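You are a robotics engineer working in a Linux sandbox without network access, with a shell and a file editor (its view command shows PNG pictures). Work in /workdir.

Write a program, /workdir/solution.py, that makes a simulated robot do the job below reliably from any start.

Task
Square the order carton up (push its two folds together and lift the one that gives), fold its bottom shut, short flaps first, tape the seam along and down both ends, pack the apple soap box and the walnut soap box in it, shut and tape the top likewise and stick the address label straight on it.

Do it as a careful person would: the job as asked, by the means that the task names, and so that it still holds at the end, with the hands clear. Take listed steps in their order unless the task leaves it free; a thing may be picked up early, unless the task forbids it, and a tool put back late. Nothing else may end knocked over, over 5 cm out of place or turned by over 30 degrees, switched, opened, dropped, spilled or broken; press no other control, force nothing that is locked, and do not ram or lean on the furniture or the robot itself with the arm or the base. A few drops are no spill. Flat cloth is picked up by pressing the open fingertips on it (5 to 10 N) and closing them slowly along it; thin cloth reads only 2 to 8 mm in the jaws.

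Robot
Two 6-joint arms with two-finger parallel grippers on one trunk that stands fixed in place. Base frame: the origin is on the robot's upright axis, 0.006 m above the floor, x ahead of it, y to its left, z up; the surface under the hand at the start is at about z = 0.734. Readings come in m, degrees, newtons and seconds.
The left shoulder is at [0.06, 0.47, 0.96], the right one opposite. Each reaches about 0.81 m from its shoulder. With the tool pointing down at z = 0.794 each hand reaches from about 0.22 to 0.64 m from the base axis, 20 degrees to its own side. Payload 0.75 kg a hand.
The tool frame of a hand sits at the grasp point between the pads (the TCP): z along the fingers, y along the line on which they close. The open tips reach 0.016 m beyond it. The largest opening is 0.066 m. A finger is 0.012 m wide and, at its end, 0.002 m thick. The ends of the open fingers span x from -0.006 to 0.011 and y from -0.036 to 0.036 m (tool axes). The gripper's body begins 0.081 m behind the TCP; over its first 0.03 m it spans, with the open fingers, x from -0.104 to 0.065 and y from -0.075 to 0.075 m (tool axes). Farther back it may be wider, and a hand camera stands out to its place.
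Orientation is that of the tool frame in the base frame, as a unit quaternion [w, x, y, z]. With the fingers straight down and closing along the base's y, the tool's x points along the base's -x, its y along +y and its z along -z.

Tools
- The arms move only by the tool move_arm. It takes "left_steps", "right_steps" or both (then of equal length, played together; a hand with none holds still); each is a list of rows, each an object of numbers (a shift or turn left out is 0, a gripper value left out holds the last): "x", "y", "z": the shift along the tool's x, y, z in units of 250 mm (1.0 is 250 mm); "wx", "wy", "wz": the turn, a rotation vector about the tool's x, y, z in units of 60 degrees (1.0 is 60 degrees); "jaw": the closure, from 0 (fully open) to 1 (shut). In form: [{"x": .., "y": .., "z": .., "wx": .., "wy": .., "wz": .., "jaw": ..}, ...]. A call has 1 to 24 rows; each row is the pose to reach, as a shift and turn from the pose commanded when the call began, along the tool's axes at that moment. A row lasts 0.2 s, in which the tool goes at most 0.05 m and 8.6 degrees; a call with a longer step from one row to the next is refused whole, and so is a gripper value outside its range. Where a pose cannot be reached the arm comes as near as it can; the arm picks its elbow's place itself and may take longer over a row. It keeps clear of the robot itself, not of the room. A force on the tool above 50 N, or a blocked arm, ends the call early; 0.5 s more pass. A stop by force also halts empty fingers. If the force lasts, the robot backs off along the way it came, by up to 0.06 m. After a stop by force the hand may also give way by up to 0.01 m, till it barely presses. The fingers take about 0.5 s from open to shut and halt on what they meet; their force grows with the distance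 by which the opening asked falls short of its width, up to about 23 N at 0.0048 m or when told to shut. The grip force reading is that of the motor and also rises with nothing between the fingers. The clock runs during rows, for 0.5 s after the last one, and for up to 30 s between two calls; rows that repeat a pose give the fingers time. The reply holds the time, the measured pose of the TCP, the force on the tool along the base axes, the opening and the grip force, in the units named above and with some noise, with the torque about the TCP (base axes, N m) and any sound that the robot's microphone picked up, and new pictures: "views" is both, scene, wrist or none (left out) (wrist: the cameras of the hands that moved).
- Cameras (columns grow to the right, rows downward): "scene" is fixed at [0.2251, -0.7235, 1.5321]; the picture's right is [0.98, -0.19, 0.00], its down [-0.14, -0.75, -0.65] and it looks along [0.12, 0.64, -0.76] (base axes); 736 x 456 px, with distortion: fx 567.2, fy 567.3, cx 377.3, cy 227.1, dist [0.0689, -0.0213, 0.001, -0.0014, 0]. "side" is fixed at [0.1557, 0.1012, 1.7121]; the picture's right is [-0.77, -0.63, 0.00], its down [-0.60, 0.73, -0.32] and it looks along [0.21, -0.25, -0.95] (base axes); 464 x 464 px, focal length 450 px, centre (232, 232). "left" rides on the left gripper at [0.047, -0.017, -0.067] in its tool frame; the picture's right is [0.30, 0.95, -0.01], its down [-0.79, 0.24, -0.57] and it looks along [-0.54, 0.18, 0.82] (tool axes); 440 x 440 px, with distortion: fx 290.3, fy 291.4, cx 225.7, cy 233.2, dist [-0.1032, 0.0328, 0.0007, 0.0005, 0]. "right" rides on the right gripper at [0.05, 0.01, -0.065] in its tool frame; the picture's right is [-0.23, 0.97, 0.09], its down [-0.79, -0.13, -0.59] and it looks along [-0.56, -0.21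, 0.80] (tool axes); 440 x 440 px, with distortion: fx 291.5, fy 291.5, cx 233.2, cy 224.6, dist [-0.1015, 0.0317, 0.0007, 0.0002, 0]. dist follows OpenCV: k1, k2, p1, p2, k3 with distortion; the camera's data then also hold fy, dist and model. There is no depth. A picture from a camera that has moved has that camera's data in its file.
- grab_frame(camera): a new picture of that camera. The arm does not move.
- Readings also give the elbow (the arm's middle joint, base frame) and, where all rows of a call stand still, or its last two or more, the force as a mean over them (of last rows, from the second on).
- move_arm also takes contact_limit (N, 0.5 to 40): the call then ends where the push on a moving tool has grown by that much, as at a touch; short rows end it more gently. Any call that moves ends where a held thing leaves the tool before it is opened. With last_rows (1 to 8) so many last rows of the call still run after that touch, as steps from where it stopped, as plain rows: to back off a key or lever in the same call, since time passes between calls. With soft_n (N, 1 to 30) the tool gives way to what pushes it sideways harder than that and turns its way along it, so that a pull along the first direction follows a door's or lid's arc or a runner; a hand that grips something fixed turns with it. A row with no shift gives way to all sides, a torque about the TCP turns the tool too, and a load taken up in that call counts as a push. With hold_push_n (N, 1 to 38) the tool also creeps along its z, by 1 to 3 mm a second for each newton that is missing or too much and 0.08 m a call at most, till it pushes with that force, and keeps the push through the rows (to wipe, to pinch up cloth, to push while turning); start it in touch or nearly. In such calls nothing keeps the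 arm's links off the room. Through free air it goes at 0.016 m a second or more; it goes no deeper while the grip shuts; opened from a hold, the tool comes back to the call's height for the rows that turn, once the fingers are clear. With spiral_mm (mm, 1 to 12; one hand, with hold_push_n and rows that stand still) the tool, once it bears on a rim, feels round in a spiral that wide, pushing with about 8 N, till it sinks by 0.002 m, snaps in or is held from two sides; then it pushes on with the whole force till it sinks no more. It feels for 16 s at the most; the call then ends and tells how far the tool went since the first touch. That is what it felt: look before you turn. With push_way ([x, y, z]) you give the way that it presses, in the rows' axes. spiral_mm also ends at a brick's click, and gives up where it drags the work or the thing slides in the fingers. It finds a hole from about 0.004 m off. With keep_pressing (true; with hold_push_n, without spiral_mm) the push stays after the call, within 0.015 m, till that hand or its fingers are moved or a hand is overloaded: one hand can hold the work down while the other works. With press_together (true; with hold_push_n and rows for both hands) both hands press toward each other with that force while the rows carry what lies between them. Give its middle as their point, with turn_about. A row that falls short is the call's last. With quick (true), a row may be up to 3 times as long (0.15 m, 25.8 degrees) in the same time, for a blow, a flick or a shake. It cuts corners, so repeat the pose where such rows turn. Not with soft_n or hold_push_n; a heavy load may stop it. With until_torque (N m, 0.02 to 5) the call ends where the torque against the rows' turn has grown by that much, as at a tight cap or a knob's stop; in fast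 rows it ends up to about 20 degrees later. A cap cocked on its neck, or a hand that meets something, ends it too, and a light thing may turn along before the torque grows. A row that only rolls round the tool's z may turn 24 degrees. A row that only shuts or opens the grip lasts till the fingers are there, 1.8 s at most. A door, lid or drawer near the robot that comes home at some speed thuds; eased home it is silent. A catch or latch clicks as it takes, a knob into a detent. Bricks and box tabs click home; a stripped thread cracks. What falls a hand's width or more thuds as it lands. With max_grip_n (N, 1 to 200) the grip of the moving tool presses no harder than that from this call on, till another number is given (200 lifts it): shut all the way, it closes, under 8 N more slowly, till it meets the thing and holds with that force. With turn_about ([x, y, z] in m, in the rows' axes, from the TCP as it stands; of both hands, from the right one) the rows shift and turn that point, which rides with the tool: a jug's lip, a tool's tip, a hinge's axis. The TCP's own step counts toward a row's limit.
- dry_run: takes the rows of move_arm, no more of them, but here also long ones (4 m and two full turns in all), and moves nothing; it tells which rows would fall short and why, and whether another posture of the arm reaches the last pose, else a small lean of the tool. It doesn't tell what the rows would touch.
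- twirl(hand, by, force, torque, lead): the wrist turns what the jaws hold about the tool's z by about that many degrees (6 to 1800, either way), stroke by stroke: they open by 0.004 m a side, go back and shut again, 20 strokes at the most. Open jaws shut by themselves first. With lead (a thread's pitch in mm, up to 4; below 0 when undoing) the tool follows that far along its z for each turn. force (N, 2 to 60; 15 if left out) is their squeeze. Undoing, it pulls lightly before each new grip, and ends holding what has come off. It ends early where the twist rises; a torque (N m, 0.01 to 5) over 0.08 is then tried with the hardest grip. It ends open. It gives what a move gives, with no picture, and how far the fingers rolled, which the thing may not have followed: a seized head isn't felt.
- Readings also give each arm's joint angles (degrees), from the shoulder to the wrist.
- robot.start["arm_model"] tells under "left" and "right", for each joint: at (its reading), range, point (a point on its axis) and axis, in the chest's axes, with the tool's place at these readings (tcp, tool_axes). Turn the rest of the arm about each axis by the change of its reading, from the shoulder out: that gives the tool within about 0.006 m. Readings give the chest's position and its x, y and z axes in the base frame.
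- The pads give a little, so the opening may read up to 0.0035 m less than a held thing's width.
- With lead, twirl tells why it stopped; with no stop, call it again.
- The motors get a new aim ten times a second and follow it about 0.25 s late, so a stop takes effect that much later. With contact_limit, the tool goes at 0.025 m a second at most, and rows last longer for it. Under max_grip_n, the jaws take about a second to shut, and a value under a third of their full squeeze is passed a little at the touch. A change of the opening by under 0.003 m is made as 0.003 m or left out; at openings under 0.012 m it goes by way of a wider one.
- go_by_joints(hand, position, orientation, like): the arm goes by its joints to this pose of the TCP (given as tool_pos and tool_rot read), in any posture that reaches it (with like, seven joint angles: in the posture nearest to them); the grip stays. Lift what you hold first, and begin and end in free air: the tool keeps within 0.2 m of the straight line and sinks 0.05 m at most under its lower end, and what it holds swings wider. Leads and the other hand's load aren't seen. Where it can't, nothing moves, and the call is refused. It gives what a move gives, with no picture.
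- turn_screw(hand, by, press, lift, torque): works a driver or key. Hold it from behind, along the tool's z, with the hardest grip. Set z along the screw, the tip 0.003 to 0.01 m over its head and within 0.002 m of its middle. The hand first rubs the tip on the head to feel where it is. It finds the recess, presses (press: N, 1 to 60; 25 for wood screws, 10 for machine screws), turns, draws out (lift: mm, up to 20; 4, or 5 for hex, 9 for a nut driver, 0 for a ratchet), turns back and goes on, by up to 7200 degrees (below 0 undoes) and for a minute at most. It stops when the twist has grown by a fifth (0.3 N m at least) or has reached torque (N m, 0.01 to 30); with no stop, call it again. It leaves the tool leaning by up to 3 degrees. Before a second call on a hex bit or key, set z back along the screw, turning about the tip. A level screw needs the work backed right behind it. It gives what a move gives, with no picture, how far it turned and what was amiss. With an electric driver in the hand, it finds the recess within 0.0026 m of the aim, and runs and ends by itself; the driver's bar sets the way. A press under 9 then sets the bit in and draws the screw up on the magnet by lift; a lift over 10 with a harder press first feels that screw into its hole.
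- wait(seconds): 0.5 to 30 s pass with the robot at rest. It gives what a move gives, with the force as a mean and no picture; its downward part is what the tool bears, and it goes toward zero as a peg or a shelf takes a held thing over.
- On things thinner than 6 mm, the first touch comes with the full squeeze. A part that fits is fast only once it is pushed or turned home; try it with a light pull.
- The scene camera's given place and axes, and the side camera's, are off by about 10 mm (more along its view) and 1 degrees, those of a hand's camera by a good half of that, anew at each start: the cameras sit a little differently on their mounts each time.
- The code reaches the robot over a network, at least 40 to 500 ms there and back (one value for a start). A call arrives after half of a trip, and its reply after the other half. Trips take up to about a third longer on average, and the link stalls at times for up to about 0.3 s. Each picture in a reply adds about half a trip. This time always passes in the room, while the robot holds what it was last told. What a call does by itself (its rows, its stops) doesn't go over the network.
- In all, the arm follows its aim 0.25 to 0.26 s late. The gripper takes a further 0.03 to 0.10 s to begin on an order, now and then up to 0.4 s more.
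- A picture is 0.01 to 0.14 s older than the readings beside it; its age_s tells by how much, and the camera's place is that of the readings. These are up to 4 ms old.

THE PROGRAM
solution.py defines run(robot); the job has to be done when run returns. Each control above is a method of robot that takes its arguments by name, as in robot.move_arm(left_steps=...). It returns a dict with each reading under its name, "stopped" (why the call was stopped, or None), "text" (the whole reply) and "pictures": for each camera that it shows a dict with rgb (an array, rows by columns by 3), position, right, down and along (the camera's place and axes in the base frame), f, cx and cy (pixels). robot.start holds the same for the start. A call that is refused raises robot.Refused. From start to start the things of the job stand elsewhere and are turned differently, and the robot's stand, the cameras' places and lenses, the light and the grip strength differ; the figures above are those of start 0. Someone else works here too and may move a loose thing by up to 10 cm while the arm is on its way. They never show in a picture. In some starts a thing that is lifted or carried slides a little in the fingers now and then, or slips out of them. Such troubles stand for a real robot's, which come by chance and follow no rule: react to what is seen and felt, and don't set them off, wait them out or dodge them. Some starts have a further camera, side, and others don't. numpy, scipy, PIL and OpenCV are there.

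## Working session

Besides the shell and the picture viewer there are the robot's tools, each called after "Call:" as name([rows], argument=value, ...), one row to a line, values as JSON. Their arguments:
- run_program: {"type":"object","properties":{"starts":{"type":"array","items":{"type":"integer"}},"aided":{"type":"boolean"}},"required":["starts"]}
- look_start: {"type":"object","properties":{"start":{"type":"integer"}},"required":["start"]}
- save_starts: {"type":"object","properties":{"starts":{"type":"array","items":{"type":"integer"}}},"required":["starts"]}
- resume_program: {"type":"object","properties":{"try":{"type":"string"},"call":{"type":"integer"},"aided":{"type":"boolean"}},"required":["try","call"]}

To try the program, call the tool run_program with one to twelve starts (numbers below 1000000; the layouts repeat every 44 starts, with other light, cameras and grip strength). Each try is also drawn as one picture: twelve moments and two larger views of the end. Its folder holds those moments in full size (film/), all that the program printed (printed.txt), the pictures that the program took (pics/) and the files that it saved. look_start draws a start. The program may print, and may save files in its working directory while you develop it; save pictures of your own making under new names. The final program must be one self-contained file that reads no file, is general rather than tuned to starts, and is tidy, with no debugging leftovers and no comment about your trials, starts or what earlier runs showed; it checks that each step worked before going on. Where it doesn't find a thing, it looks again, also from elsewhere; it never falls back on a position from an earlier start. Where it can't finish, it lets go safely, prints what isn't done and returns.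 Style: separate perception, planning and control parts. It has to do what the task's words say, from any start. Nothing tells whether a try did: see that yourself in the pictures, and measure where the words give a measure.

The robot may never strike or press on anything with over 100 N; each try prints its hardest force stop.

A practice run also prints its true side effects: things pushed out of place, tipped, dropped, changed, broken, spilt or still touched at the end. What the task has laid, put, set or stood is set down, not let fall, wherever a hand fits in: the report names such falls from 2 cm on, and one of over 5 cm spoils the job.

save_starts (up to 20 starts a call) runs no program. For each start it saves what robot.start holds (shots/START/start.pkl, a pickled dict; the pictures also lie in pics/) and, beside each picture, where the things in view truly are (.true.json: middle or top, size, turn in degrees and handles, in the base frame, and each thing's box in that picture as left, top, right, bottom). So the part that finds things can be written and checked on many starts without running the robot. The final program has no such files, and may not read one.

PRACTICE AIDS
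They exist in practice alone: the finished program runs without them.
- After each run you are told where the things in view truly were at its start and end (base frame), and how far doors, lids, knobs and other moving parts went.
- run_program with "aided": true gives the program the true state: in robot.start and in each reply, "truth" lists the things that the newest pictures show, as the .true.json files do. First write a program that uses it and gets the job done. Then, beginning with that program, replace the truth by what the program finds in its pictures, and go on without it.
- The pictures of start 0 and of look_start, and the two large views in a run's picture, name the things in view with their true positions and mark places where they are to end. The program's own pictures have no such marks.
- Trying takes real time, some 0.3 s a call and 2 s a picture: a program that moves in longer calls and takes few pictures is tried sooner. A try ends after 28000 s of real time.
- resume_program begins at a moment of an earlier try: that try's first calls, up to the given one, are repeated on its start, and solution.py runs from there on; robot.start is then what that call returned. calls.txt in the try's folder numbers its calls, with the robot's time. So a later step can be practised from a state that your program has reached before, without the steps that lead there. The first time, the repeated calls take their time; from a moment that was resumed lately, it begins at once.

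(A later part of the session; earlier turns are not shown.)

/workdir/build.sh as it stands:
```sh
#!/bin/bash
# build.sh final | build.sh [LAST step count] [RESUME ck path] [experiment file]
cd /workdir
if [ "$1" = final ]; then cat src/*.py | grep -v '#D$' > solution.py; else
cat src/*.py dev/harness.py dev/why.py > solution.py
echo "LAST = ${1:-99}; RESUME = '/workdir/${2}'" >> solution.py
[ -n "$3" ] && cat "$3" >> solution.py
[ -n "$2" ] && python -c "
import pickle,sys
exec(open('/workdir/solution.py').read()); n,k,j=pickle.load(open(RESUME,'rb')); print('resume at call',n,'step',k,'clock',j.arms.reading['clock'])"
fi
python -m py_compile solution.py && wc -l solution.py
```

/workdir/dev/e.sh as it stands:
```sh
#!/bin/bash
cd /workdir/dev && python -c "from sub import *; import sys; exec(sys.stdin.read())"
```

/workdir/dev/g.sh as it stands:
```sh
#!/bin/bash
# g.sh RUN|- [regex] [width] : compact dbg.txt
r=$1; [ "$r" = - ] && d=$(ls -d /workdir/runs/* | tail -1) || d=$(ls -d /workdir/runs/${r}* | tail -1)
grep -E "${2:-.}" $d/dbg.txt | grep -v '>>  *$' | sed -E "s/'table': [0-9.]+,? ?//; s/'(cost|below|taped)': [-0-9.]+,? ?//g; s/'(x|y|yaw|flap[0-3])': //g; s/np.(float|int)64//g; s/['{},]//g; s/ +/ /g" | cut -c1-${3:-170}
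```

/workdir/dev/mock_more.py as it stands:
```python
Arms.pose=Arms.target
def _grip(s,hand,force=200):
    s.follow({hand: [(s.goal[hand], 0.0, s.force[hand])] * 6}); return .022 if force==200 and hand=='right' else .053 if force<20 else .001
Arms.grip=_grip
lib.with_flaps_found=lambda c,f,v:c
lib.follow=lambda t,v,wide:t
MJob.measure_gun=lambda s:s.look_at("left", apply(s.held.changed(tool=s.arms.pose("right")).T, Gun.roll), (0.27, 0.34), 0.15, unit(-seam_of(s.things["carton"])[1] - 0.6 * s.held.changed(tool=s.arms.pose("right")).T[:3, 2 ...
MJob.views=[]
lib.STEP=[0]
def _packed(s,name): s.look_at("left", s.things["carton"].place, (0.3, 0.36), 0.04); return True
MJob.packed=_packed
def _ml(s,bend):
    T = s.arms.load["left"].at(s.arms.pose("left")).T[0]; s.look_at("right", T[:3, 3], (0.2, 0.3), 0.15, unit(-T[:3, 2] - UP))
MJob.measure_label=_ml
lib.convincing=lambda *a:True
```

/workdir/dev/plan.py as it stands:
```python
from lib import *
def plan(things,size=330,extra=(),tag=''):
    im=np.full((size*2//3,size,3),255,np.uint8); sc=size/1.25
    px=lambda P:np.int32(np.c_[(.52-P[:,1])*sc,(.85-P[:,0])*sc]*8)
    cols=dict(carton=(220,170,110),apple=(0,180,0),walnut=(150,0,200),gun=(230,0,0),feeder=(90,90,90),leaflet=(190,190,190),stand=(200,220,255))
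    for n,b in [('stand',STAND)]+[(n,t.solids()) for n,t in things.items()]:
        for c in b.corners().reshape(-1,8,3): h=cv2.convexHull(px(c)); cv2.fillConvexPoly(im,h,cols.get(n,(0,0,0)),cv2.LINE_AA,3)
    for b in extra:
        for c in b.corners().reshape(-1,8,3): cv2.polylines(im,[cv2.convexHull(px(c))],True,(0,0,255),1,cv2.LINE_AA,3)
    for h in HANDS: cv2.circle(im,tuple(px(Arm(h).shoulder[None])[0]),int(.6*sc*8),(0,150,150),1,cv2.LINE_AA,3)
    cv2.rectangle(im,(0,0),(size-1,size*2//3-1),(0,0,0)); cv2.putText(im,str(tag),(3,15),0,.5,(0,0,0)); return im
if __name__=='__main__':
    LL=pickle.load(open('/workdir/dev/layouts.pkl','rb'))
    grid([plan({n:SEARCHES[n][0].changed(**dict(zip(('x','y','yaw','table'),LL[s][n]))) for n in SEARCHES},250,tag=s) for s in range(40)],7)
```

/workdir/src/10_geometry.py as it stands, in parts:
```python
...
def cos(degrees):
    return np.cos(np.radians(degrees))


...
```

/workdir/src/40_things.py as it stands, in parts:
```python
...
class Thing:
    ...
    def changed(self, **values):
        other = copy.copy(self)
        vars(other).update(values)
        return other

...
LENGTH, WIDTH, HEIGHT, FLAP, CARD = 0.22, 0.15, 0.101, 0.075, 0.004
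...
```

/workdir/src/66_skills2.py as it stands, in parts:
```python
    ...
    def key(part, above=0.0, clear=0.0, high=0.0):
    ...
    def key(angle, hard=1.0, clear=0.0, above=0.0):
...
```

```bash
cd /workdir && dev/e.sh <<'EOF'
sub(66,'''    middle, place, axis, solids, grips = carton.middle''','''    slack = 0.0
    if isinstance(carton, LyingCarton):  # the squeeze brings leaning walls upright
        slack, carton = 0.8 * WIDTH * abs(cos(carton.corner)), carton.changed(corner=90)
    middle, place, axis, solids, grips = carton.middle''')
sub(66,'**key(0, clear=0.03), cost=cost)','**key(0, clear=0.025 + slack), cost=cost)')
EOF
cd dev; time python mock.py 3 16 3 24 | tr '|' '\n' | grep -v 'inf -' | grep -v -E 'spread|roller|flaps \[ ' | cut -c1-150
```

```text
 3 740s cpu35   station [ 0.39 -0.05] 112.0 0.0 3.33 
   station [ 0.36 -0.05] 112.0 0.42 3.31 
   station [ 0.39 -0.05] 120.0 0.57 3.67 
 move the carton [{left: (0, -9, -9), right: (0, 9, -9)}, 0.21, 90] 1.23 
 fold the flaps [{left: (-1, 20, 0, 0), right: (1, 20, 0, 0)}] 2.24 
   station [ 0.42 -0.1 ] 138.0 0.04 5.06 
   station [ 0.42 -0.1 ] 130.0 0.65 - 
   station [ 0.42 -0.1 ] 146.0 0.72 - 
   station [ 0.44 -0.12] 138.0 0.9 - 
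   station [ 0.39 -0.07] 138.0 0.97 5.1 
   station [ 0.44 -0.12] 146.0 0.98 - 
   station [ 0.44 -0.1 ] 138.0 0.99 - 
   station [ 0.42 -0.07] 138.0 1.02 4.7 
 move the carton [{left: (180, 12, 12), right: (330, -12, -33)}] 2.42 
 fold the flaps [{left: (-1, 15, 30, 0.045), right: (1, 15, 15, 0.025)}] 2.29 
 flaps [54 90 54 90] 
 take the tape gun [] 0.39 
 hold the flaps down [0.065, 0, 25, 0, 1] 0.27 
   station [ 0.39 -0.06] 100.0 0.42 4.67 
   station [ 0.39 -0.06] 108.0 0.67 4.57 
   station [ 0.42 -0.08] 92.0 1.12 - 
   station [ 0.39 -0.06] 116.0 1.15 - 
   station [ 0.39 -0.03] 108.0 1.15 4.9 
 move the carton [{left: (150, 33, 12), right: (330, -52, -12)}] 2.49 
   station [ 0.37 -0.02] 108.0 0.0 4.18 
   station [ 0.37 -0.02] 100.0 0.57 4.04 
   station [ 0.37 -0.02] 116.0 0.57 - 
   station [0.37 0.01] 108.0 0.62 3.85 
 move the carton [{left: (40, -9, 9), right: (0, -9, 9)}, 0.21, -180] 1.72 
 take the apple soap box [left, 0] 0.29 
 reach into the carton [left, -1, 1, 6, 15] 1.84 
 take the walnut soap box [left, 180] 0.12 
 reach into the carton [left, 1, 1, 6, 0] 1.36 
 fold the flaps [{left: (-1, 20, 0, 0), right: (1, 20, 0, 0)}] 2.25 
   station [ 0.42 -0.1 ] 138.0 0.03 - 
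   station [ 0.42 -0.1 ] 146.0 0.73 - 
   station [ 0.42 -0.1 ] 130.0 0.79 - 
   station [ 0.39 -0.07] 138.0 0.94 7.21 
   station [ 0.44 -0.12] 146.0 0.95 - 
   station [ 0.42 -0.12] 130.0 0.99 6.67 
   station [ 0.42 -0.12] 138.0 1.0 - 
   station [ 0.44 -0.12] 138.0 1.0 - 
   station [ 0.39 -0.1 ] 138.0 1.01 7.2 
 move the carton [{left: (180, 12, 33), right: (180, 12, 33)}] 3.04 
 fold the flaps [{left: (-1, 15, 30, 0.045), right: (-1, 15, 15, 0.025)}] 2.31 
 flaps [54 90 54 90] 
 take the tape gun [] 0.39 
 hold the flaps down [0.065, 0, 25, 0, 1] 0.36 
 take the label [left, 20, -25, 1] 1.24 
 lay the label on the carton [left, -1, 40] 0.2 
 press the label on [right, 22, -1, 1] 0.01
24 741s cpu29   station [ 0.39 -0.05] 112.0 0.0 3.33 
   station [ 0.36 -0.05] 112.0 0.42 3.31 
   station [ 0.42 -0.05] 112.0 0.43 3.48 
 move the carton [{left: (0, 9, -9), right: (0, -9, -9)}, 0.21, 90] 1.24 
 fold the flaps [{left: (-1, 20, 0, 0), right: (1, 20, 0, 0)}] 2.24 
   station [ 0.42 -0.1 ] 138.0 0.04 5.05 
   station [ 0.42 -0.1 ] 130.0 0.65 - 
   station [ 0.42 -0.1 ] 146.0 0.72 - 
   station [ 0.39 -0.07] 138.0 0.97 5.06 
   station [ 0.44 -0.12] 138.0 1.01 - 
   station [ 0.42 -0.07] 138.0 1.02 4.71 
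 move the carton [{left: (180, 12, 12), right: (330, -12, -33)}] 2.41 
 fold the flaps [{left: (-1, 15, 30, 0.045), right: (1, 15, 15, 0.025)}] 2.29 
 flaps [54 90 54 90] 
 take the tape gun [] 2.07 
 hold the flaps down [0.065, 0, 25, 0, 1] 0.21 
   station [ 0.39 -0.06] 100.0 0.21 - 
   station [ 0.39 -0.06] 108.0 0.67 4.62 
   station [ 0.39 -0.03] 100.0 0.78 - 
   station [ 0.39 -0.06] 92.0 0.93 - 
   station [ 0.39 -0.03] 92.0 0.93 - 
   station [ 0.42 -0.08] 108.0 1.06 4.69 
   station [ 0.42 -0.08] 100.0 1.12 4.54 
 move the carton [{left: (180, 12, 12), right: (330, -33, -12)}] 2.34 
   station [ 0.37 -0.02] 108.0 0.0 4.24 
   station [ 0.4  -0.02] 108.0 0.42 4.57 
   station [ 0.37 -0.02] 100.0 0.57 - 
   station [ 0.37 -0.02] 116.0 0.57 - 
   station [ 0.37 -0.04] 108.0 0.62 4.88 
 move the carton [{left: (40, -9, 9), right: (0, -9, 9)}, 0.21, -180] 1.75 
 take the apple soap box [left, 180] 0.33 
 reach into the carton [left, -1, 1, 6, 15] 1.72 
 take the walnut soap box [left, 0] 0.14 
 reach into the carton [left, 1, 1, 6, 0] 1.37 
 fold the flaps [{left: (-1, 20, 0, 0), right: (1, 20, 0, 0)}] 2.26 
   station [ 0.42 -0.1 ] 138.0 0.03 6.8 
   station [ 0.42 -0.1 ] 146.0 0.73 - 
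   station [ 0.42 -0.1 ] 130.0 0.79 - 
   station [ 0.39 -0.07] 138.0 0.94 7.12 
   station [ 0.42 -0.12] 130.0 0.99 6.61 
 move the carton [{left: (150, 12, 33), right: (180, 12, 52)}] 4.13 
 fold the flaps [{left: (-1, 15, 30, 0.045), right: (-1, 15, 15, 0.025)}] 2.31 
 flaps [54 90 54 90] 
 take the tape gun [] 2.15 
 hold the flaps down [0.065, 0, 25, 0, 1] 0.24 
 take the label [left, 20, -25, 1] 1.22 
 lay the label on the carton [left, -1, 40] 0.28 
 press the label on [right, 22, -1, 1] 0.01
real	0m34.968s
user	1m3.356s
sys	0m0.202s
```

```bash
cd /workdir && ./build.sh && cd dev && (G='WHY' nohup python mock.py 3 16 > /tmp/mock.out 2>&1 &)
```

```text
2425 solution.py
```

Call:
run_program(starts=[24,21,27,9], aided=true)

```text
start 24: the program ran to its end; ended at 374 s after 224 calls; force stops 0; side effects: none; picture: runs/069_start24/film.png
truly, at the start (base frame, m): order carton middle [0.346, -0.158, 0.74], turned -89.0 degrees; apple soap box middle [0.371, 0.052, 0.754], turned -1.0 degrees; order carton inside top [0.302, -0.159, 0.817], turned -89.0 degrees; walnut soap box middle [0.403, 0.244, 0.754], turned -90.0 degrees; address label middle [0.579, 0.07, 0.814], turned -106.0 degrees; order carton left wall middle [0.346, -0.123, 0.747], turned to 2.0 degrees (shut 90.0, open 0.0); order carton left top flap middle [0.43, -0.121, 0.747], turned to 0.0 degrees (shut 90.0, open 0.0); order carton front top flap middle [0.435, -0.156, 0.74], turned to 0.0 degrees (shut 90.0, open 0.0); order carton back wall middle [0.349, -0.308, 0.75], turned to 178.0 degrees (shut 90.0, open 0.0); order carton back top flap middle [0.438, -0.306, 0.75], turned to 0.0 degrees (shut 90.0, open 0.0); order carton left bottom flap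 middle [0.261, -0.124, 0.747], turned to 0.0 degrees (shut 90.0, open 0.0); order carton front bottom flap middle [0.257, -0.159, 0.74], turned to 0.0 degrees (shut 90.0, open 0.0); order carton right wall middle [0.349, -0.343, 0.743], turned to 2.0 degrees (shut 90.0, open 0.0); order carton back bottom flap middle [0.26, -0.309, 0.75], turned to 0.0 degrees (shut 90.0, open 0.0); order carton right top flap middle [0.434, -0.341, 0.743], turned to -0.0 degrees (shut 90.0, open 0.0); order carton right bottom flap middle [0.264, -0.344, 0.743], turned to -0.0 degrees (shut 90.0, open 0.0)
truly, at the end (base frame, m): order carton middle [0.372, -0.164, 0.865], turned -27.0 degrees; apple soap box middle [0.538, 0.24, 0.754], turned -2.0 degrees; order carton inside top [0.406, -0.095, 0.91], turned -27.0 degrees; walnut soap box middle [0.403, 0.244, 0.754], turned -90.0 degrees; address label middle [0.579, 0.07, 0.814], turned -106.0 degrees; order carton back bottom flap middle [0.446, -0.03, 0.954], turned to 0.7 degrees (shut 90.0, open 0.0); order carton front bottom flap middle [0.385, -0.137, 0.939], turned to 51.8 degrees (shut 90.0, open 0.0); order carton left bottom flap middle [0.343, -0.065, 0.91], turned to 92.2 degrees (shut 90.0, open 0.0); order carton left wall middle [0.309, -0.046, 0.865], turned to 87.4 degrees (shut 90.0, open 0.0); order carton right bottom flap middle [0.476, -0.129, 0.91], turned to 92.7 degrees (shut 90.0, open 0.0); order carton back wall middle [0.447, -0.03, 0.865], turned to 92.6 degrees (shut 90.0, open 0.0); order carton right wall middle [0.509, -0.147, 0.865], turned to 87.4 degrees (shut 90.0, open 0.0); order carton left top flap middle [0.309, -0.046, 0.78], turned to 0.0 degrees (shut 90.0, open 0.0); order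 carton back top flap middle [0.447, -0.029, 0.776], turned to -1.4 degrees (shut 90.0, open 0.0); order carton front top flap middle [0.372, -0.163, 0.776], turned to 1.3 degrees (shut 90.0, open 0.0); order carton right top flap middle [0.509, -0.147, 0.78], turned to -0.0 degrees (shut 90.0, open 0.0)
truly, parts that move: order carton left wall turns from 90 (shut) to 0 (open) degrees: 2 at the start, 2 to 135 on the way, 87.4 at the end; order carton left top flap turns from 90 (shut) to 0 (open) degrees: 0 at the start, 0 to 0 on the way, 0 at the end; order carton front top flap turns from 90 (shut) to 0 (open) degrees: 0 at the start, -0.4 to 3.6 on the way, 1.3 at the end; order carton back wall turns from 90 (shut) to 0 (open) degrees: 178 at the start, 45 to 178 on the way, 92.6 at the end; order carton back top flap turns from 90 (shut) to 0 (open) degrees: 0 at the start, -3.4 to 0.8 on the way, -1.4 at the end; order carton left bottom flap turns from 90 (shut) to 0 (open) degrees: 0 at the start, 0 to 155.8 on the way, 92.2 at the end; order carton front bottom flap turns from 90 (shut) to 0 (open) degrees: 0 at the start, 0 to 90.4 on the way, 51.8 at the end; order carton right wall turns from 90 (shut) to 0 (open) degrees: 2 at the start, 2 to 135 on the way, 87.4 at the end
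FAILED in step 5 Trouble('no place to work on the carton')
clock 373 calls 224 cpu 58

start 21: the program ran to its end; ended at 268 s after 131 calls; force stops 0; side effects: none; picture: runs/069_start21/film.png
truly, at the start (base frame, m): order carton middle [0.362, -0.169, 0.732], turned -95.0 degrees; apple soap box middle [0.376, 0.055, 0.745], turned 170.0 degrees; order carton inside top [0.317, -0.165, 0.809], turned -95.0 degrees; walnut soap box middle [0.313, 0.167, 0.745], turned -44.0 degrees; address label middle [0.587, 0.05, 0.806], turned -86.0 degrees; order carton back wall middle [0.349, -0.318, 0.741], turned to 178.0 degrees (shut 90.0, open 0.0); order carton back top flap middle [0.438, -0.326, 0.741], turned to 0.0 degrees (shut 90.0, open 0.0); order carton front top flap middle [0.45, -0.176, 0.732], turned to 0.0 degrees (shut 90.0, open 0.0); order carton left wall middle [0.364, -0.134, 0.739], turned to 2.0 degrees (shut 90.0, open 0.0); order carton left top flap middle [0.449, -0.141, 0.739], turned to 0.0 degrees (shut 90.0, open 0.0); order carton back bottom flap middle [0.261, -0.311, 0.741], turned to 0.0 degrees (shut 90.0, open 0.0); order carton front bottom flap middle [0.273, -0.162, 0.732], turned to 0.0 degrees (shut 90.0, open 0.0); order carton left bottom flap middle [0.28, -0.127, 0.739], turned to 0.0 degrees (shut 90.0, open 0.0); carton leaflet middle [0.722, -0.31, 0.863], turned -92.0 degrees; label feeder middle [0.613, 0.051, 0.768], turned -86.0 degrees; red tape gun middle [0.392, -0.602, 0.759], turned -18.0 degrees
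truly, at the end (base frame, m): order carton middle [0.406, -0.041, 0.776], turned -99.0 degrees; apple soap box middle [0.545, 0.237, 0.745], turned 170.0 degrees; order carton inside top [0.357, -0.064, 0.846], turned -99.0 degrees; walnut soap box middle [0.313, 0.167, 0.745], turned -44.0 degrees; address label middle [0.587, 0.05, 0.806], turned -86.0 degrees; order carton back wall middle [0.382, -0.189, 0.799], turned to 149.3 degrees (shut 90.0, open 0.0); order carton left wall middle [0.41, -0.015, 0.833], turned to 30.7 degrees (shut 90.0, open 0.0); order carton back top flap middle [0.47, -0.203, 0.8], turned to 0.0 degrees (shut 90.0, open 0.0); order carton left top flap middle [0.494, -0.029, 0.833], turned to 0.0 degrees (shut 90.0, open 0.0); order carton right wall middle [0.378, -0.216, 0.742], turned to 30.7 degrees (shut 90.0, open 0.0); order carton back bottom flap middle [0.294, -0.175, 0.798], turned to 0.1 degrees (shut 90.0, open 0.0); order carton left bottom flap middle [0.326, -0.002, 0.832], turned to 0.0 degrees (shut 90.0, open 0.0); order carton right top flap middle [0.462, -0.229, 0.743], turned to 0.6 degrees (shut 90.0, open 0.0); order carton right bottom flap middle [0.295, -0.202, 0.742], turned to 0.8 degrees (shut 90.0, open 0.0); order carton front top flap middle [0.494, -0.055, 0.777], turned to 1.0 degrees (shut 90.0, open 0.0); order carton front bottom flap middle [0.318, -0.027, 0.775], turned to 0.1 degrees (shut 90.0, open 0.0)
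truly, parts that move: order carton back wall turns from 90 (shut) to 0 (open) degrees: 178 at the start, 89.3 to 178 on the way, 149.3 at the end; order carton back top flap turns from 90 (shut) to 0 (open) degrees: 0 at the start, 0 to 0 on the way, 0 at the end; order carton front top flap turns from 90 (shut) to 0 (open) degrees: 0 at the start, 0 to 1 on the way, 1 at the end; order carton left wall turns from 90 (shut) to 0 (open) degrees: 2 at the start, 2 to 90.7 on the way, 30.7 at the end; order carton left top flap turns from 90 (shut) to 0 (open) degrees: 0 at the start, 0 to 0 on the way, 0 at the end; order carton back bottom flap turns from 90 (shut) to 0 (open) degrees: 0 at the start, 0 to 0.1 on the way, 0.1 at the end; order carton front bottom flap turns from 90 (shut) to 0 (open) degrees: 0 at the start, 0 to 0.1 on the way, 0.1 at the end; order carton left bottom flap turns from 90 (shut) to 0 (open) degrees: 0 at the start, 0 to 0 on the way, 0 at the end
FAILED in step 2 Trouble('stopped in row 24 (left hand): the arm was blocked (hand on something outside); the commanded pose is now the measured one')
clock 268 calls 131 cpu 18

start 27: the program ran to its end; ended at 427 s after 265 calls; force stops 0; side effects: order gun is still touched; picture: runs/069_start27/film.png
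truly, at the start (base frame, m): order carton middle [0.406, -0.143, 0.74], turned -91.0 degrees; apple soap box middle [0.396, 0.011, 0.753], turned 171.0 degrees; order carton inside top [0.362, -0.142, 0.817], turned -91.0 degrees; walnut soap box middle [0.364, 0.227, 0.753], turned 32.0 degrees; address label middle [0.504, 0.135, 0.814], turned -88.0 degrees; order carton left wall middle [0.407, -0.108, 0.747], turned to 2.0 degrees (shut 90.0, open 0.0); order carton left bottom flap middle [0.322, -0.107, 0.747], turned to 0.0 degrees (shut 90.0, open 0.0); order carton front bottom flap middle [0.318, -0.142, 0.74], turned to 0.0 degrees (shut 90.0, open 0.0); label feeder middle [0.53, 0.136, 0.776], turned -88.0 degrees; order carton back wall middle [0.405, -0.293, 0.749], turned to 178.0 degrees (shut 90.0, open 0.0); order carton left top flap middle [0.492, -0.108, 0.747], turned to 0.0 degrees (shut 90.0, open 0.0); order carton front top flap middle [0.495, -0.144, 0.74], turned to 0.0 degrees (shut 90.0, open 0.0); order carton back bottom flap middle [0.316, -0.292, 0.749], turned to 0.0 degrees (shut 90.0, open 0.0); order carton back top flap middle [0.494, -0.293, 0.749], turned to 0.0 degrees (shut 90.0, open 0.0); red tape gun middle [0.432, -0.507, 0.767], turned 32.0 degrees; carton leaflet middle [0.758, -0.218, 0.871], turned -88.0 degrees
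truly, at the end (base frame, m): order carton middle [0.359, -0.133, 0.865], turned -40.0 degrees; apple soap box middle [0.499, 0.314, 0.753], turned 171.0 degrees; order carton inside top [0.408, -0.074, 0.909], turned -40.0 degrees; walnut soap box middle [0.364, 0.227, 0.753], turned 32.0 degrees; address label middle [0.504, 0.135, 0.814], turned -88.0 degrees; red tape gun middle [0.57, -0.208, 1.003], turned -21.0 degrees; order carton front bottom flap middle [0.378, -0.11, 0.939], turned to 51.8 degrees (shut 90.0, open 0.0); order carton back bottom flap middle [0.441, -0.041, 0.939], turned to 51.9 degrees (shut 90.0, open 0.0); order carton right bottom flap middle [0.467, -0.122, 0.91], turned to 92.8 degrees (shut 90.0, open 0.0); order carton left bottom flap middle [0.352, -0.029, 0.91], turned to 92.1 degrees (shut 90.0, open 0.0); order carton right wall middle [0.496, -0.147, 0.865], turned to 88.2 degrees (shut 90.0, open 0.0); order carton back wall middle [0.46, -0.018, 0.865], turned to 91.8 degrees (shut 90.0, open 0.0); order carton left wall middle [0.323, -0.004, 0.865], turned to 88.2 degrees (shut 90.0, open 0.0); order carton right top flap middle [0.495, -0.147, 0.78], turned to -0.0 degrees (shut 90.0, open 0.0); order carton front top flap middle [0.359, -0.132, 0.776], turned to 1.7 degrees (shut 90.0, open 0.0); carton leaflet middle [0.758, -0.218, 0.871], turned -88.0 degrees
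truly, parts that move: order carton left wall turns from 90 (shut) to 0 (open) degrees: 2 at the start, 2 to 135 on the way, 88.2 at the end; order carton left bottom flap turns from 90 (shut) to 0 (open) degrees: 0 at the start, 0 to 155.2 on the way, 92.1 at the end; order carton front bottom flap turns from 90 (shut) to 0 (open) degrees: 0 at the start, 0 to 90.4 on the way, 51.8 at the end; order carton back wall turns from 90 (shut) to 0 (open) degrees: 178 at the start, 45 to 178 on the way, 91.8 at the end; order carton left top flap turns from 90 (shut) to 0 (open) degrees: 0 at the start, 0 to 0 on the way, 0 at the end; order carton front top flap turns from 90 (shut) to 0 (open) degrees: 0 at the start, 0 to 1.7 on the way, 1.7 at the end; order carton back bottom flap turns from 90 (shut) to 0 (open) degrees: 0 at the start, 0 to 90.4 on the way, 51.9 at the end; order carton back top flap turns from 90 (shut) to 0 (open) degrees: 0 at the start, 0 to 0.9 on the way, 0.5 at the end
FAILED in step 5 Trouble("the tape gun doesn't sit right in the hand")
clock 426 calls 265 cpu 42

start 9: the program ran to its end; ended at 396 s after 158 calls; force stops 1, the hardest at 54 N; side effects: order box left is still touched; picture: runs/069_start9/film.png
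truly, at the start (base frame, m): order carton middle [0.3, -0.119, 0.746], turned -89.0 degrees; apple soap box middle [0.318, 0.194, 0.759], turned -1.0 degrees; order carton inside top [0.255, -0.119, 0.822], turned -89.0 degrees; walnut soap box middle [0.387, 0.096, 0.759], turned -13.0 degrees; address label middle [0.518, 0.086, 0.819], turned -118.0 degrees; order carton left wall middle [0.299, -0.083, 0.752], turned to 2.0 degrees (shut 90.0, open 0.0); order carton back wall middle [0.302, -0.268, 0.755], turned to 178.0 degrees (shut 90.0, open 0.0); order carton left top flap middle [0.384, -0.082, 0.752], turned to 0.0 degrees (shut 90.0, open 0.0); order carton front top flap middle [0.388, -0.117, 0.746], turned to 0.0 degrees (shut 90.0, open 0.0); label feeder middle [0.541, 0.073, 0.781], turned -118.0 degrees; order carton back top flap middle [0.391, -0.267, 0.755], turned to 0.0 degrees (shut 90.0, open 0.0); order carton left bottom flap middle [0.214, -0.085, 0.752], turned to 0.0 degrees (shut 90.0, open 0.0); order carton front bottom flap middle [0.211, -0.12, 0.746], turned to 0.0 degrees (shut 90.0, open 0.0); order carton back bottom flap middle [0.213, -0.27, 0.755], turned to 0.0 degrees (shut 90.0, open 0.0); order carton right wall middle [0.303, -0.304, 0.748], turned to 2.0 degrees (shut 90.0, open 0.0); order carton right top flap middle [0.388, -0.302, 0.748], turned to -0.0 degrees (shut 90.0, open 0.0)
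truly, at the end (base frame, m): order carton middle [0.3, -0.119, 0.746], turned -89.0 degrees; apple soap box middle [0.318, 0.194, 0.759], turned -1.0 degrees; order carton inside top [0.255, -0.119, 0.822], turned -89.0 degrees; walnut soap box middle [0.382, 0.323, 0.759], turned -13.0 degrees; address label middle [0.518, 0.086, 0.819], turned -118.0 degrees; order carton left wall middle [0.299, -0.083, 0.752], turned to 2.0 degrees (shut 90.0, open 0.0); order carton right wall middle [0.303, -0.304, 0.748], turned to 2.0 degrees (shut 90.0, open 0.0); order carton left top flap middle [0.384, -0.082, 0.752], turned to 0.0 degrees (shut 90.0, open 0.0); order carton back wall middle [0.302, -0.268, 0.755], turned to 178.0 degrees (shut 90.0, open 0.0); order carton right top flap middle [0.388, -0.302, 0.748], turned to -0.0 degrees (shut 90.0, open 0.0); order carton front top flap middle [0.388, -0.117, 0.746], turned to 0.0 degrees (shut 90.0, open 0.0); order carton left bottom flap middle [0.214, -0.085, 0.752], turned to 0.0 degrees (shut 90.0, open 0.0); order carton right bottom flap middle [0.218, -0.305, 0.748], turned to -0.0 degrees (shut 90.0, open 0.0); order carton back top flap middle [0.391, -0.267, 0.755], turned to 0.0 degrees (shut 90.0, open 0.0); order carton front bottom flap middle [0.211, -0.12, 0.746], turned to 0.0 degrees (shut 90.0, open 0.0); order carton back bottom flap middle [0.213, -0.27, 0.755], turned to 0.0 degrees (shut 90.0, open 0.0)
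truly, parts that move: order carton left wall turns from 90 (shut) to 0 (open) degrees: 2 at the start, 2 to 2 on the way, 2 at the end; order carton back wall turns from 90 (shut) to 0 (open) degrees: 178 at the start, 178 to 178 on the way, 178 at the end; order carton left top flap turns from 90 (shut) to 0 (open) degrees: 0 at the start, 0 to 0 on the way, 0 at the end; order carton front top flap turns from 90 (shut) to 0 (open) degrees: 0 at the start, 0 to 0 on the way, 0 at the end; order carton back top flap turns from 90 (shut) to 0 (open) degrees: 0 at the start, 0 to 0 on the way, 0 at the end; order carton left bottom flap turns from 90 (shut) to 0 (open) degrees: 0 at the start, 0 to 0 on the way, 0 at the end; order carton front bottom flap turns from 90 (shut) to 0 (open) degrees: 0 at the start, 0 to 0 on the way, 0 at the end; order carton back bottom flap turns from 90 (shut) to 0 (open) degrees: 0 at the start, 0 to 0 on the way, 0 at the end
FAILED in step 1 Trouble('stopped in row 20 (right hand): the force on the tool passed its limit at 54 N (the readings are from after the stop); the commanded pose is 
clock 396 calls 158 cpu 24
```

```bash
grep -v 'no state' /tmp/mock.out | cut -c1-200
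```

```text
 1 328s cpu31 TROUBLE 7 no place to work on the carton
 2 419s cpu20 WHY take the walnut soap box [(l finger-carton p0, 1), (l finger-stand p0, 1)] | TROUBLE 9 no way to take the walnut soap box
 3 740s cpu39 
 4 777s cpu43 
 6 434s cpu33 WHY reach into the carton [(l reach p0, 11), (l fore-carton p0, 1)] | TROUBLE 8 no way to reach into the carton
 7 343s cpu48 TROUBLE 7 no place to work on the carton
 8 728s cpu46 
 9 350s cpu42 TROUBLE 7 no place to work on the carton
10 353s cpu31 TROUBLE 7 no place to work on the carton
11 418s cpu35 WHY reach into the carton [(l reach p0, 7), (l fore-carton p0, 2), (l d405-carton p0, 2), (l wrist-carton p0, 1)] | TROUBLE 8 no way to reach into the carton
12 213s cpu11 WHY take the tape gun [(r j3 p0, 2), (r j5 p1, 2)] | TROUBLE 5 no way to take the tape gun
13 761s cpu57 
14 249s cpu10 WHY take the tape gun [(r d405-stand p0, 2), (r d405-stand p1, 1), (jump, 1)] | TROUBLE 5 no way to take the tape gun
15 354s cpu35 TROUBLE 7 no place to work on the carton
16 355s cpu46 TROUBLE 7 no place to work on the carton
17 430s cpu34 WHY take the walnut soap box [(l rail-carton p0, 1), (l finger-carton p0, 1)] | TROUBLE 9 no way to take the walnut soap box
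20 232s cpu13 WHY take the tape gun [(r j3 p0, 3), (r j5 p1, 1)] | TROUBLE 5 no way to take the tape gun
21 206s cpu13 WHY take the tape gun [(jump, 3), (r d405-stand p1, 1)] | TROUBLE 5 no way to take the tape gun
22 764s cpu41 
23 167s cpu10 TROUBLE 5 no place to work on the carton
24 741s cpu34 
25 401s cpu21 WHY take the apple soap box [(l finger-stand p0, 2)] | TROUBLE 8 no way to take the apple soap box
27 117s cpu16 TROUBLE 3 no place to work on the carton
28 352s cpu46 TROUBLE 7 no place to work on the carton
32 105s cpu27 TROUBLE 3 no place to work on the carton
33 417s cpu27 WHY reach into the carton [(l reach p0, 11), (l d405-carton p0, 1)] | TROUBLE 8 no way to reach into the carton
34 241s cpu10 WHY take the tape gun [(r d405-stand p0, 4)] | TROUBLE 5 no way to take the tape gun
35 242s cpu12 WHY take the tape gun [(r j3 p0, 2), (r j5 p1, 2)] | TROUBLE 5 no way to take the tape gun
37 396s cpu23 WHY take the apple soap box [(l finger-stand p0, 2)] | TROUBLE 8 no way to take the apple soap box
38 375s cpu21 WHY take the apple soap box [(l d405-carton p0, 1), (l finger-feeder p0, 1)] | TROUBLE 8 no way to take the apple soap box
39 409s cpu19 WHY reach into the carton [(l reach p0, 7), (l fore-carton p0, 2), (l d405-carton p0, 2), (l wrist-carton p0, 1)] | TROUBLE 8 no way to reach into the carton
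```

```bash
cd /workdir
for s in 24 21 27 9; do echo == $s; dev/g.sh 069_start$s . 190 | grep -v -E '^ |station|CK|spread|^sol' | tail -$([ $s = 9 ] && echo 14 || echo 11) | head -n -1; done
```

```text
== 24
196 328s fold the flaps styles: left: (-1 15 30 0.045) right: (1 15 15 0.025) 2.247
202 337s see carton 0.429 -0.079 136.6 corner: 92.4 0.5 88.7 0.3 96.0 agr [(0.73 268) (0.76 186) (0.61 138) (0.57 77)] res 0.82 err [-2. -1. -0.] -0.4
211 355s l [ 0.408 -0.02 0.934] err [13. 11. 1.] 2deg F [1.5 4.2 18.6] gap 0.033
211 355s r [ 0.441 -0.11 0.939] err [-3. 1. 3.] 0deg F [-0.9 -2.3 18.0] gap 0.035
213 355s >> Ktf=-3 fbf=90 ftf=4 lbf=92 lw=87 rbf=93 (order ca [0.379 -0.167 0.865] -28.0 90)
218 358s see carton 0.41 -0.096 143.7 corner: 96.8 56.0 90.5 53.7 96.1 agr [(0.35 302) (0.29 203) (0.26 117) (0.2 110)] res 0.71 err [ 0. 1. -0.] -9.3
218 358s see carton 0.41 -0.097 153.7 corner: 87.1 56.3 90.4 52.2 95.2 agr [(0.56 250) (0.57 160) (0.3 102) (0.25 112)] res 0.76 err [ 1. -0. -0.] 0.7
224 373s see carton 0.406 -0.101 151.6 corner: 89.3 62.4 88.9 53.0 95.4 agr [(0.39 174) (0.62 257) (0.72 96)] res 0.89 err [-4. -5. -0.] -1.4
224 373s flaps [-2.5 88.852 55. 95.368]
224 373s >> fbf=52 lbf=92 lw=87 rbf=93 (order ca [0.372 -0.164 0.865] -27.0 90)
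== 21
110 227s >> lw=23 (order ca [0.365 -0.169 0.732] -95.0 0)
110 227s square the carton up along: 0 lean: 45 swing: 0 roll: 1 until: 88 1.725
116 234s see carton 0.364 -0.165 -94.8 corner: 22.4 -3.4 2.3 -0.2 -1.1 agr [(0.86 255) (0.85 257) (0.5 27) (0.42 65)] res 0.99 err [-1. 4. -0.] 0.2
124 248s l [ 0.376 -0.036 0.742] err [ 1. -0. 1.] 0deg F [-6.4 8.3 10.2] gap 0.0
124 248s r [ 0.346 -0.396 0.801] err [ 1. -0. 1.] 0deg F [-0.6 -0.2 -4.4] gap 0.066
125 253s l [ 0.372 -0.046 0.742] err [-2. -4. 1.] 0deg F [-3.1 5.0 5.8] gap 0.0
125 253s r [ 0.349 -0.356 0.842] err [1. 5. 2.] 1deg F [-0.1 -1.9 -4.1] gap 0.066
129 253s >> lw=43 (order ca [0.366 -0.17 0.732] -95.0 0)
129 253s wider -0.009
131 262s ! stopped in row 24 (left hand): the arm was blocked (hand on something outside); the commanded pose is now the measured one 
== 27
235 381s flaps [55. 88.814 52.5 93.11 ]
235 381s >> Kbf=52 fbf=52 lbf=92 lw=88 rbf=93 (order ca [0.359 -0.133 0.865] -40.0 90)
237 388s take the tape gun 0.383
241 392s see gun 0.464 -0.56 33.2 agr [(0.79 168) (0.63 61) (0.65 134)] res 0.98 err [4. 2. 1.] 0.2
257 421s held -0.034 0.028 42.327 [array([ 0.61 71. ]) array([0. 0.]) array([ 0.69 12. ])] 0.0978
257 421s true middle [5. 2. 5.]
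261 424s held -0.036 0.028 42.391 [array([ 0.64 56. ]) array([0. 0.]) array([ 0.76 13. ])] 0.0452
261 424s true middle [3. 2. 5.]
265 426s held -0.04 0.028 42.31 [array([ 0.52 31. ]) array([0. 0.]) array([ 0.61 13. ])] 0.1731
265 426s true middle [-1. 2. 5.]
== 9
129 330s see apple 0.317 0.19 -5.4 agr [(0.47 80) (0.72 78) (0.29 80) (0.54 57) (0.0 0)] res 0.61 err [-1. -4. -5.] -4.4
129 330s see walnut 0.388 0.093 -12.1 agr [(0.71 80) (0.8 62) (0.29 96) (0.49 69) (0.0 0)] res 0.44 err [ 1. -3. -5.] 0.9
129 330s edge [ 1. 0.175 -0.017 0. ]
129 330s ===== 1 make room
129 330s goal [ 0.352 -0.169 0.74 ] [(1.0933551862250463) (2.657205669889314)]
129 330s move the walnut soap hand: left side: 1 lean: 0 tilt: 0 height: 0.09 1.828
133 343s see walnut 0.385 0.094 -13.3 agr [(0.54 65) (1.0 1) (0.53 48)] res 0.65 err [-2. -2. -4.] -0.3
138 355s grip 0.053
140 363s l [0.384 0.319 0.762] err [ 4. -1. 1.] 0deg F [0.3 -0.4 2.9] gap 0.053
145 367s see walnut 0.382 0.32 -13.1 agr [(0.67 84) (0.41 17) (0.75 50)] res 0.74 err [-0. -3. -4.] -0.1
147 374s slide the carton along: 0 lean: 28 roll: 1 1.093
153 382s see carton 0.303 -0.118 -88.7 agr [(0.66 109) (0.86 96) (0.68 45) (0.57 45)] res 1.00 err [ 3. 1. -4.] 0.3
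158 391s ! stopped in row 20 (right hand): the force on the tool passed its limit at 54 N (the readings are from after the stop); the commanded pose is now the measured one 
```

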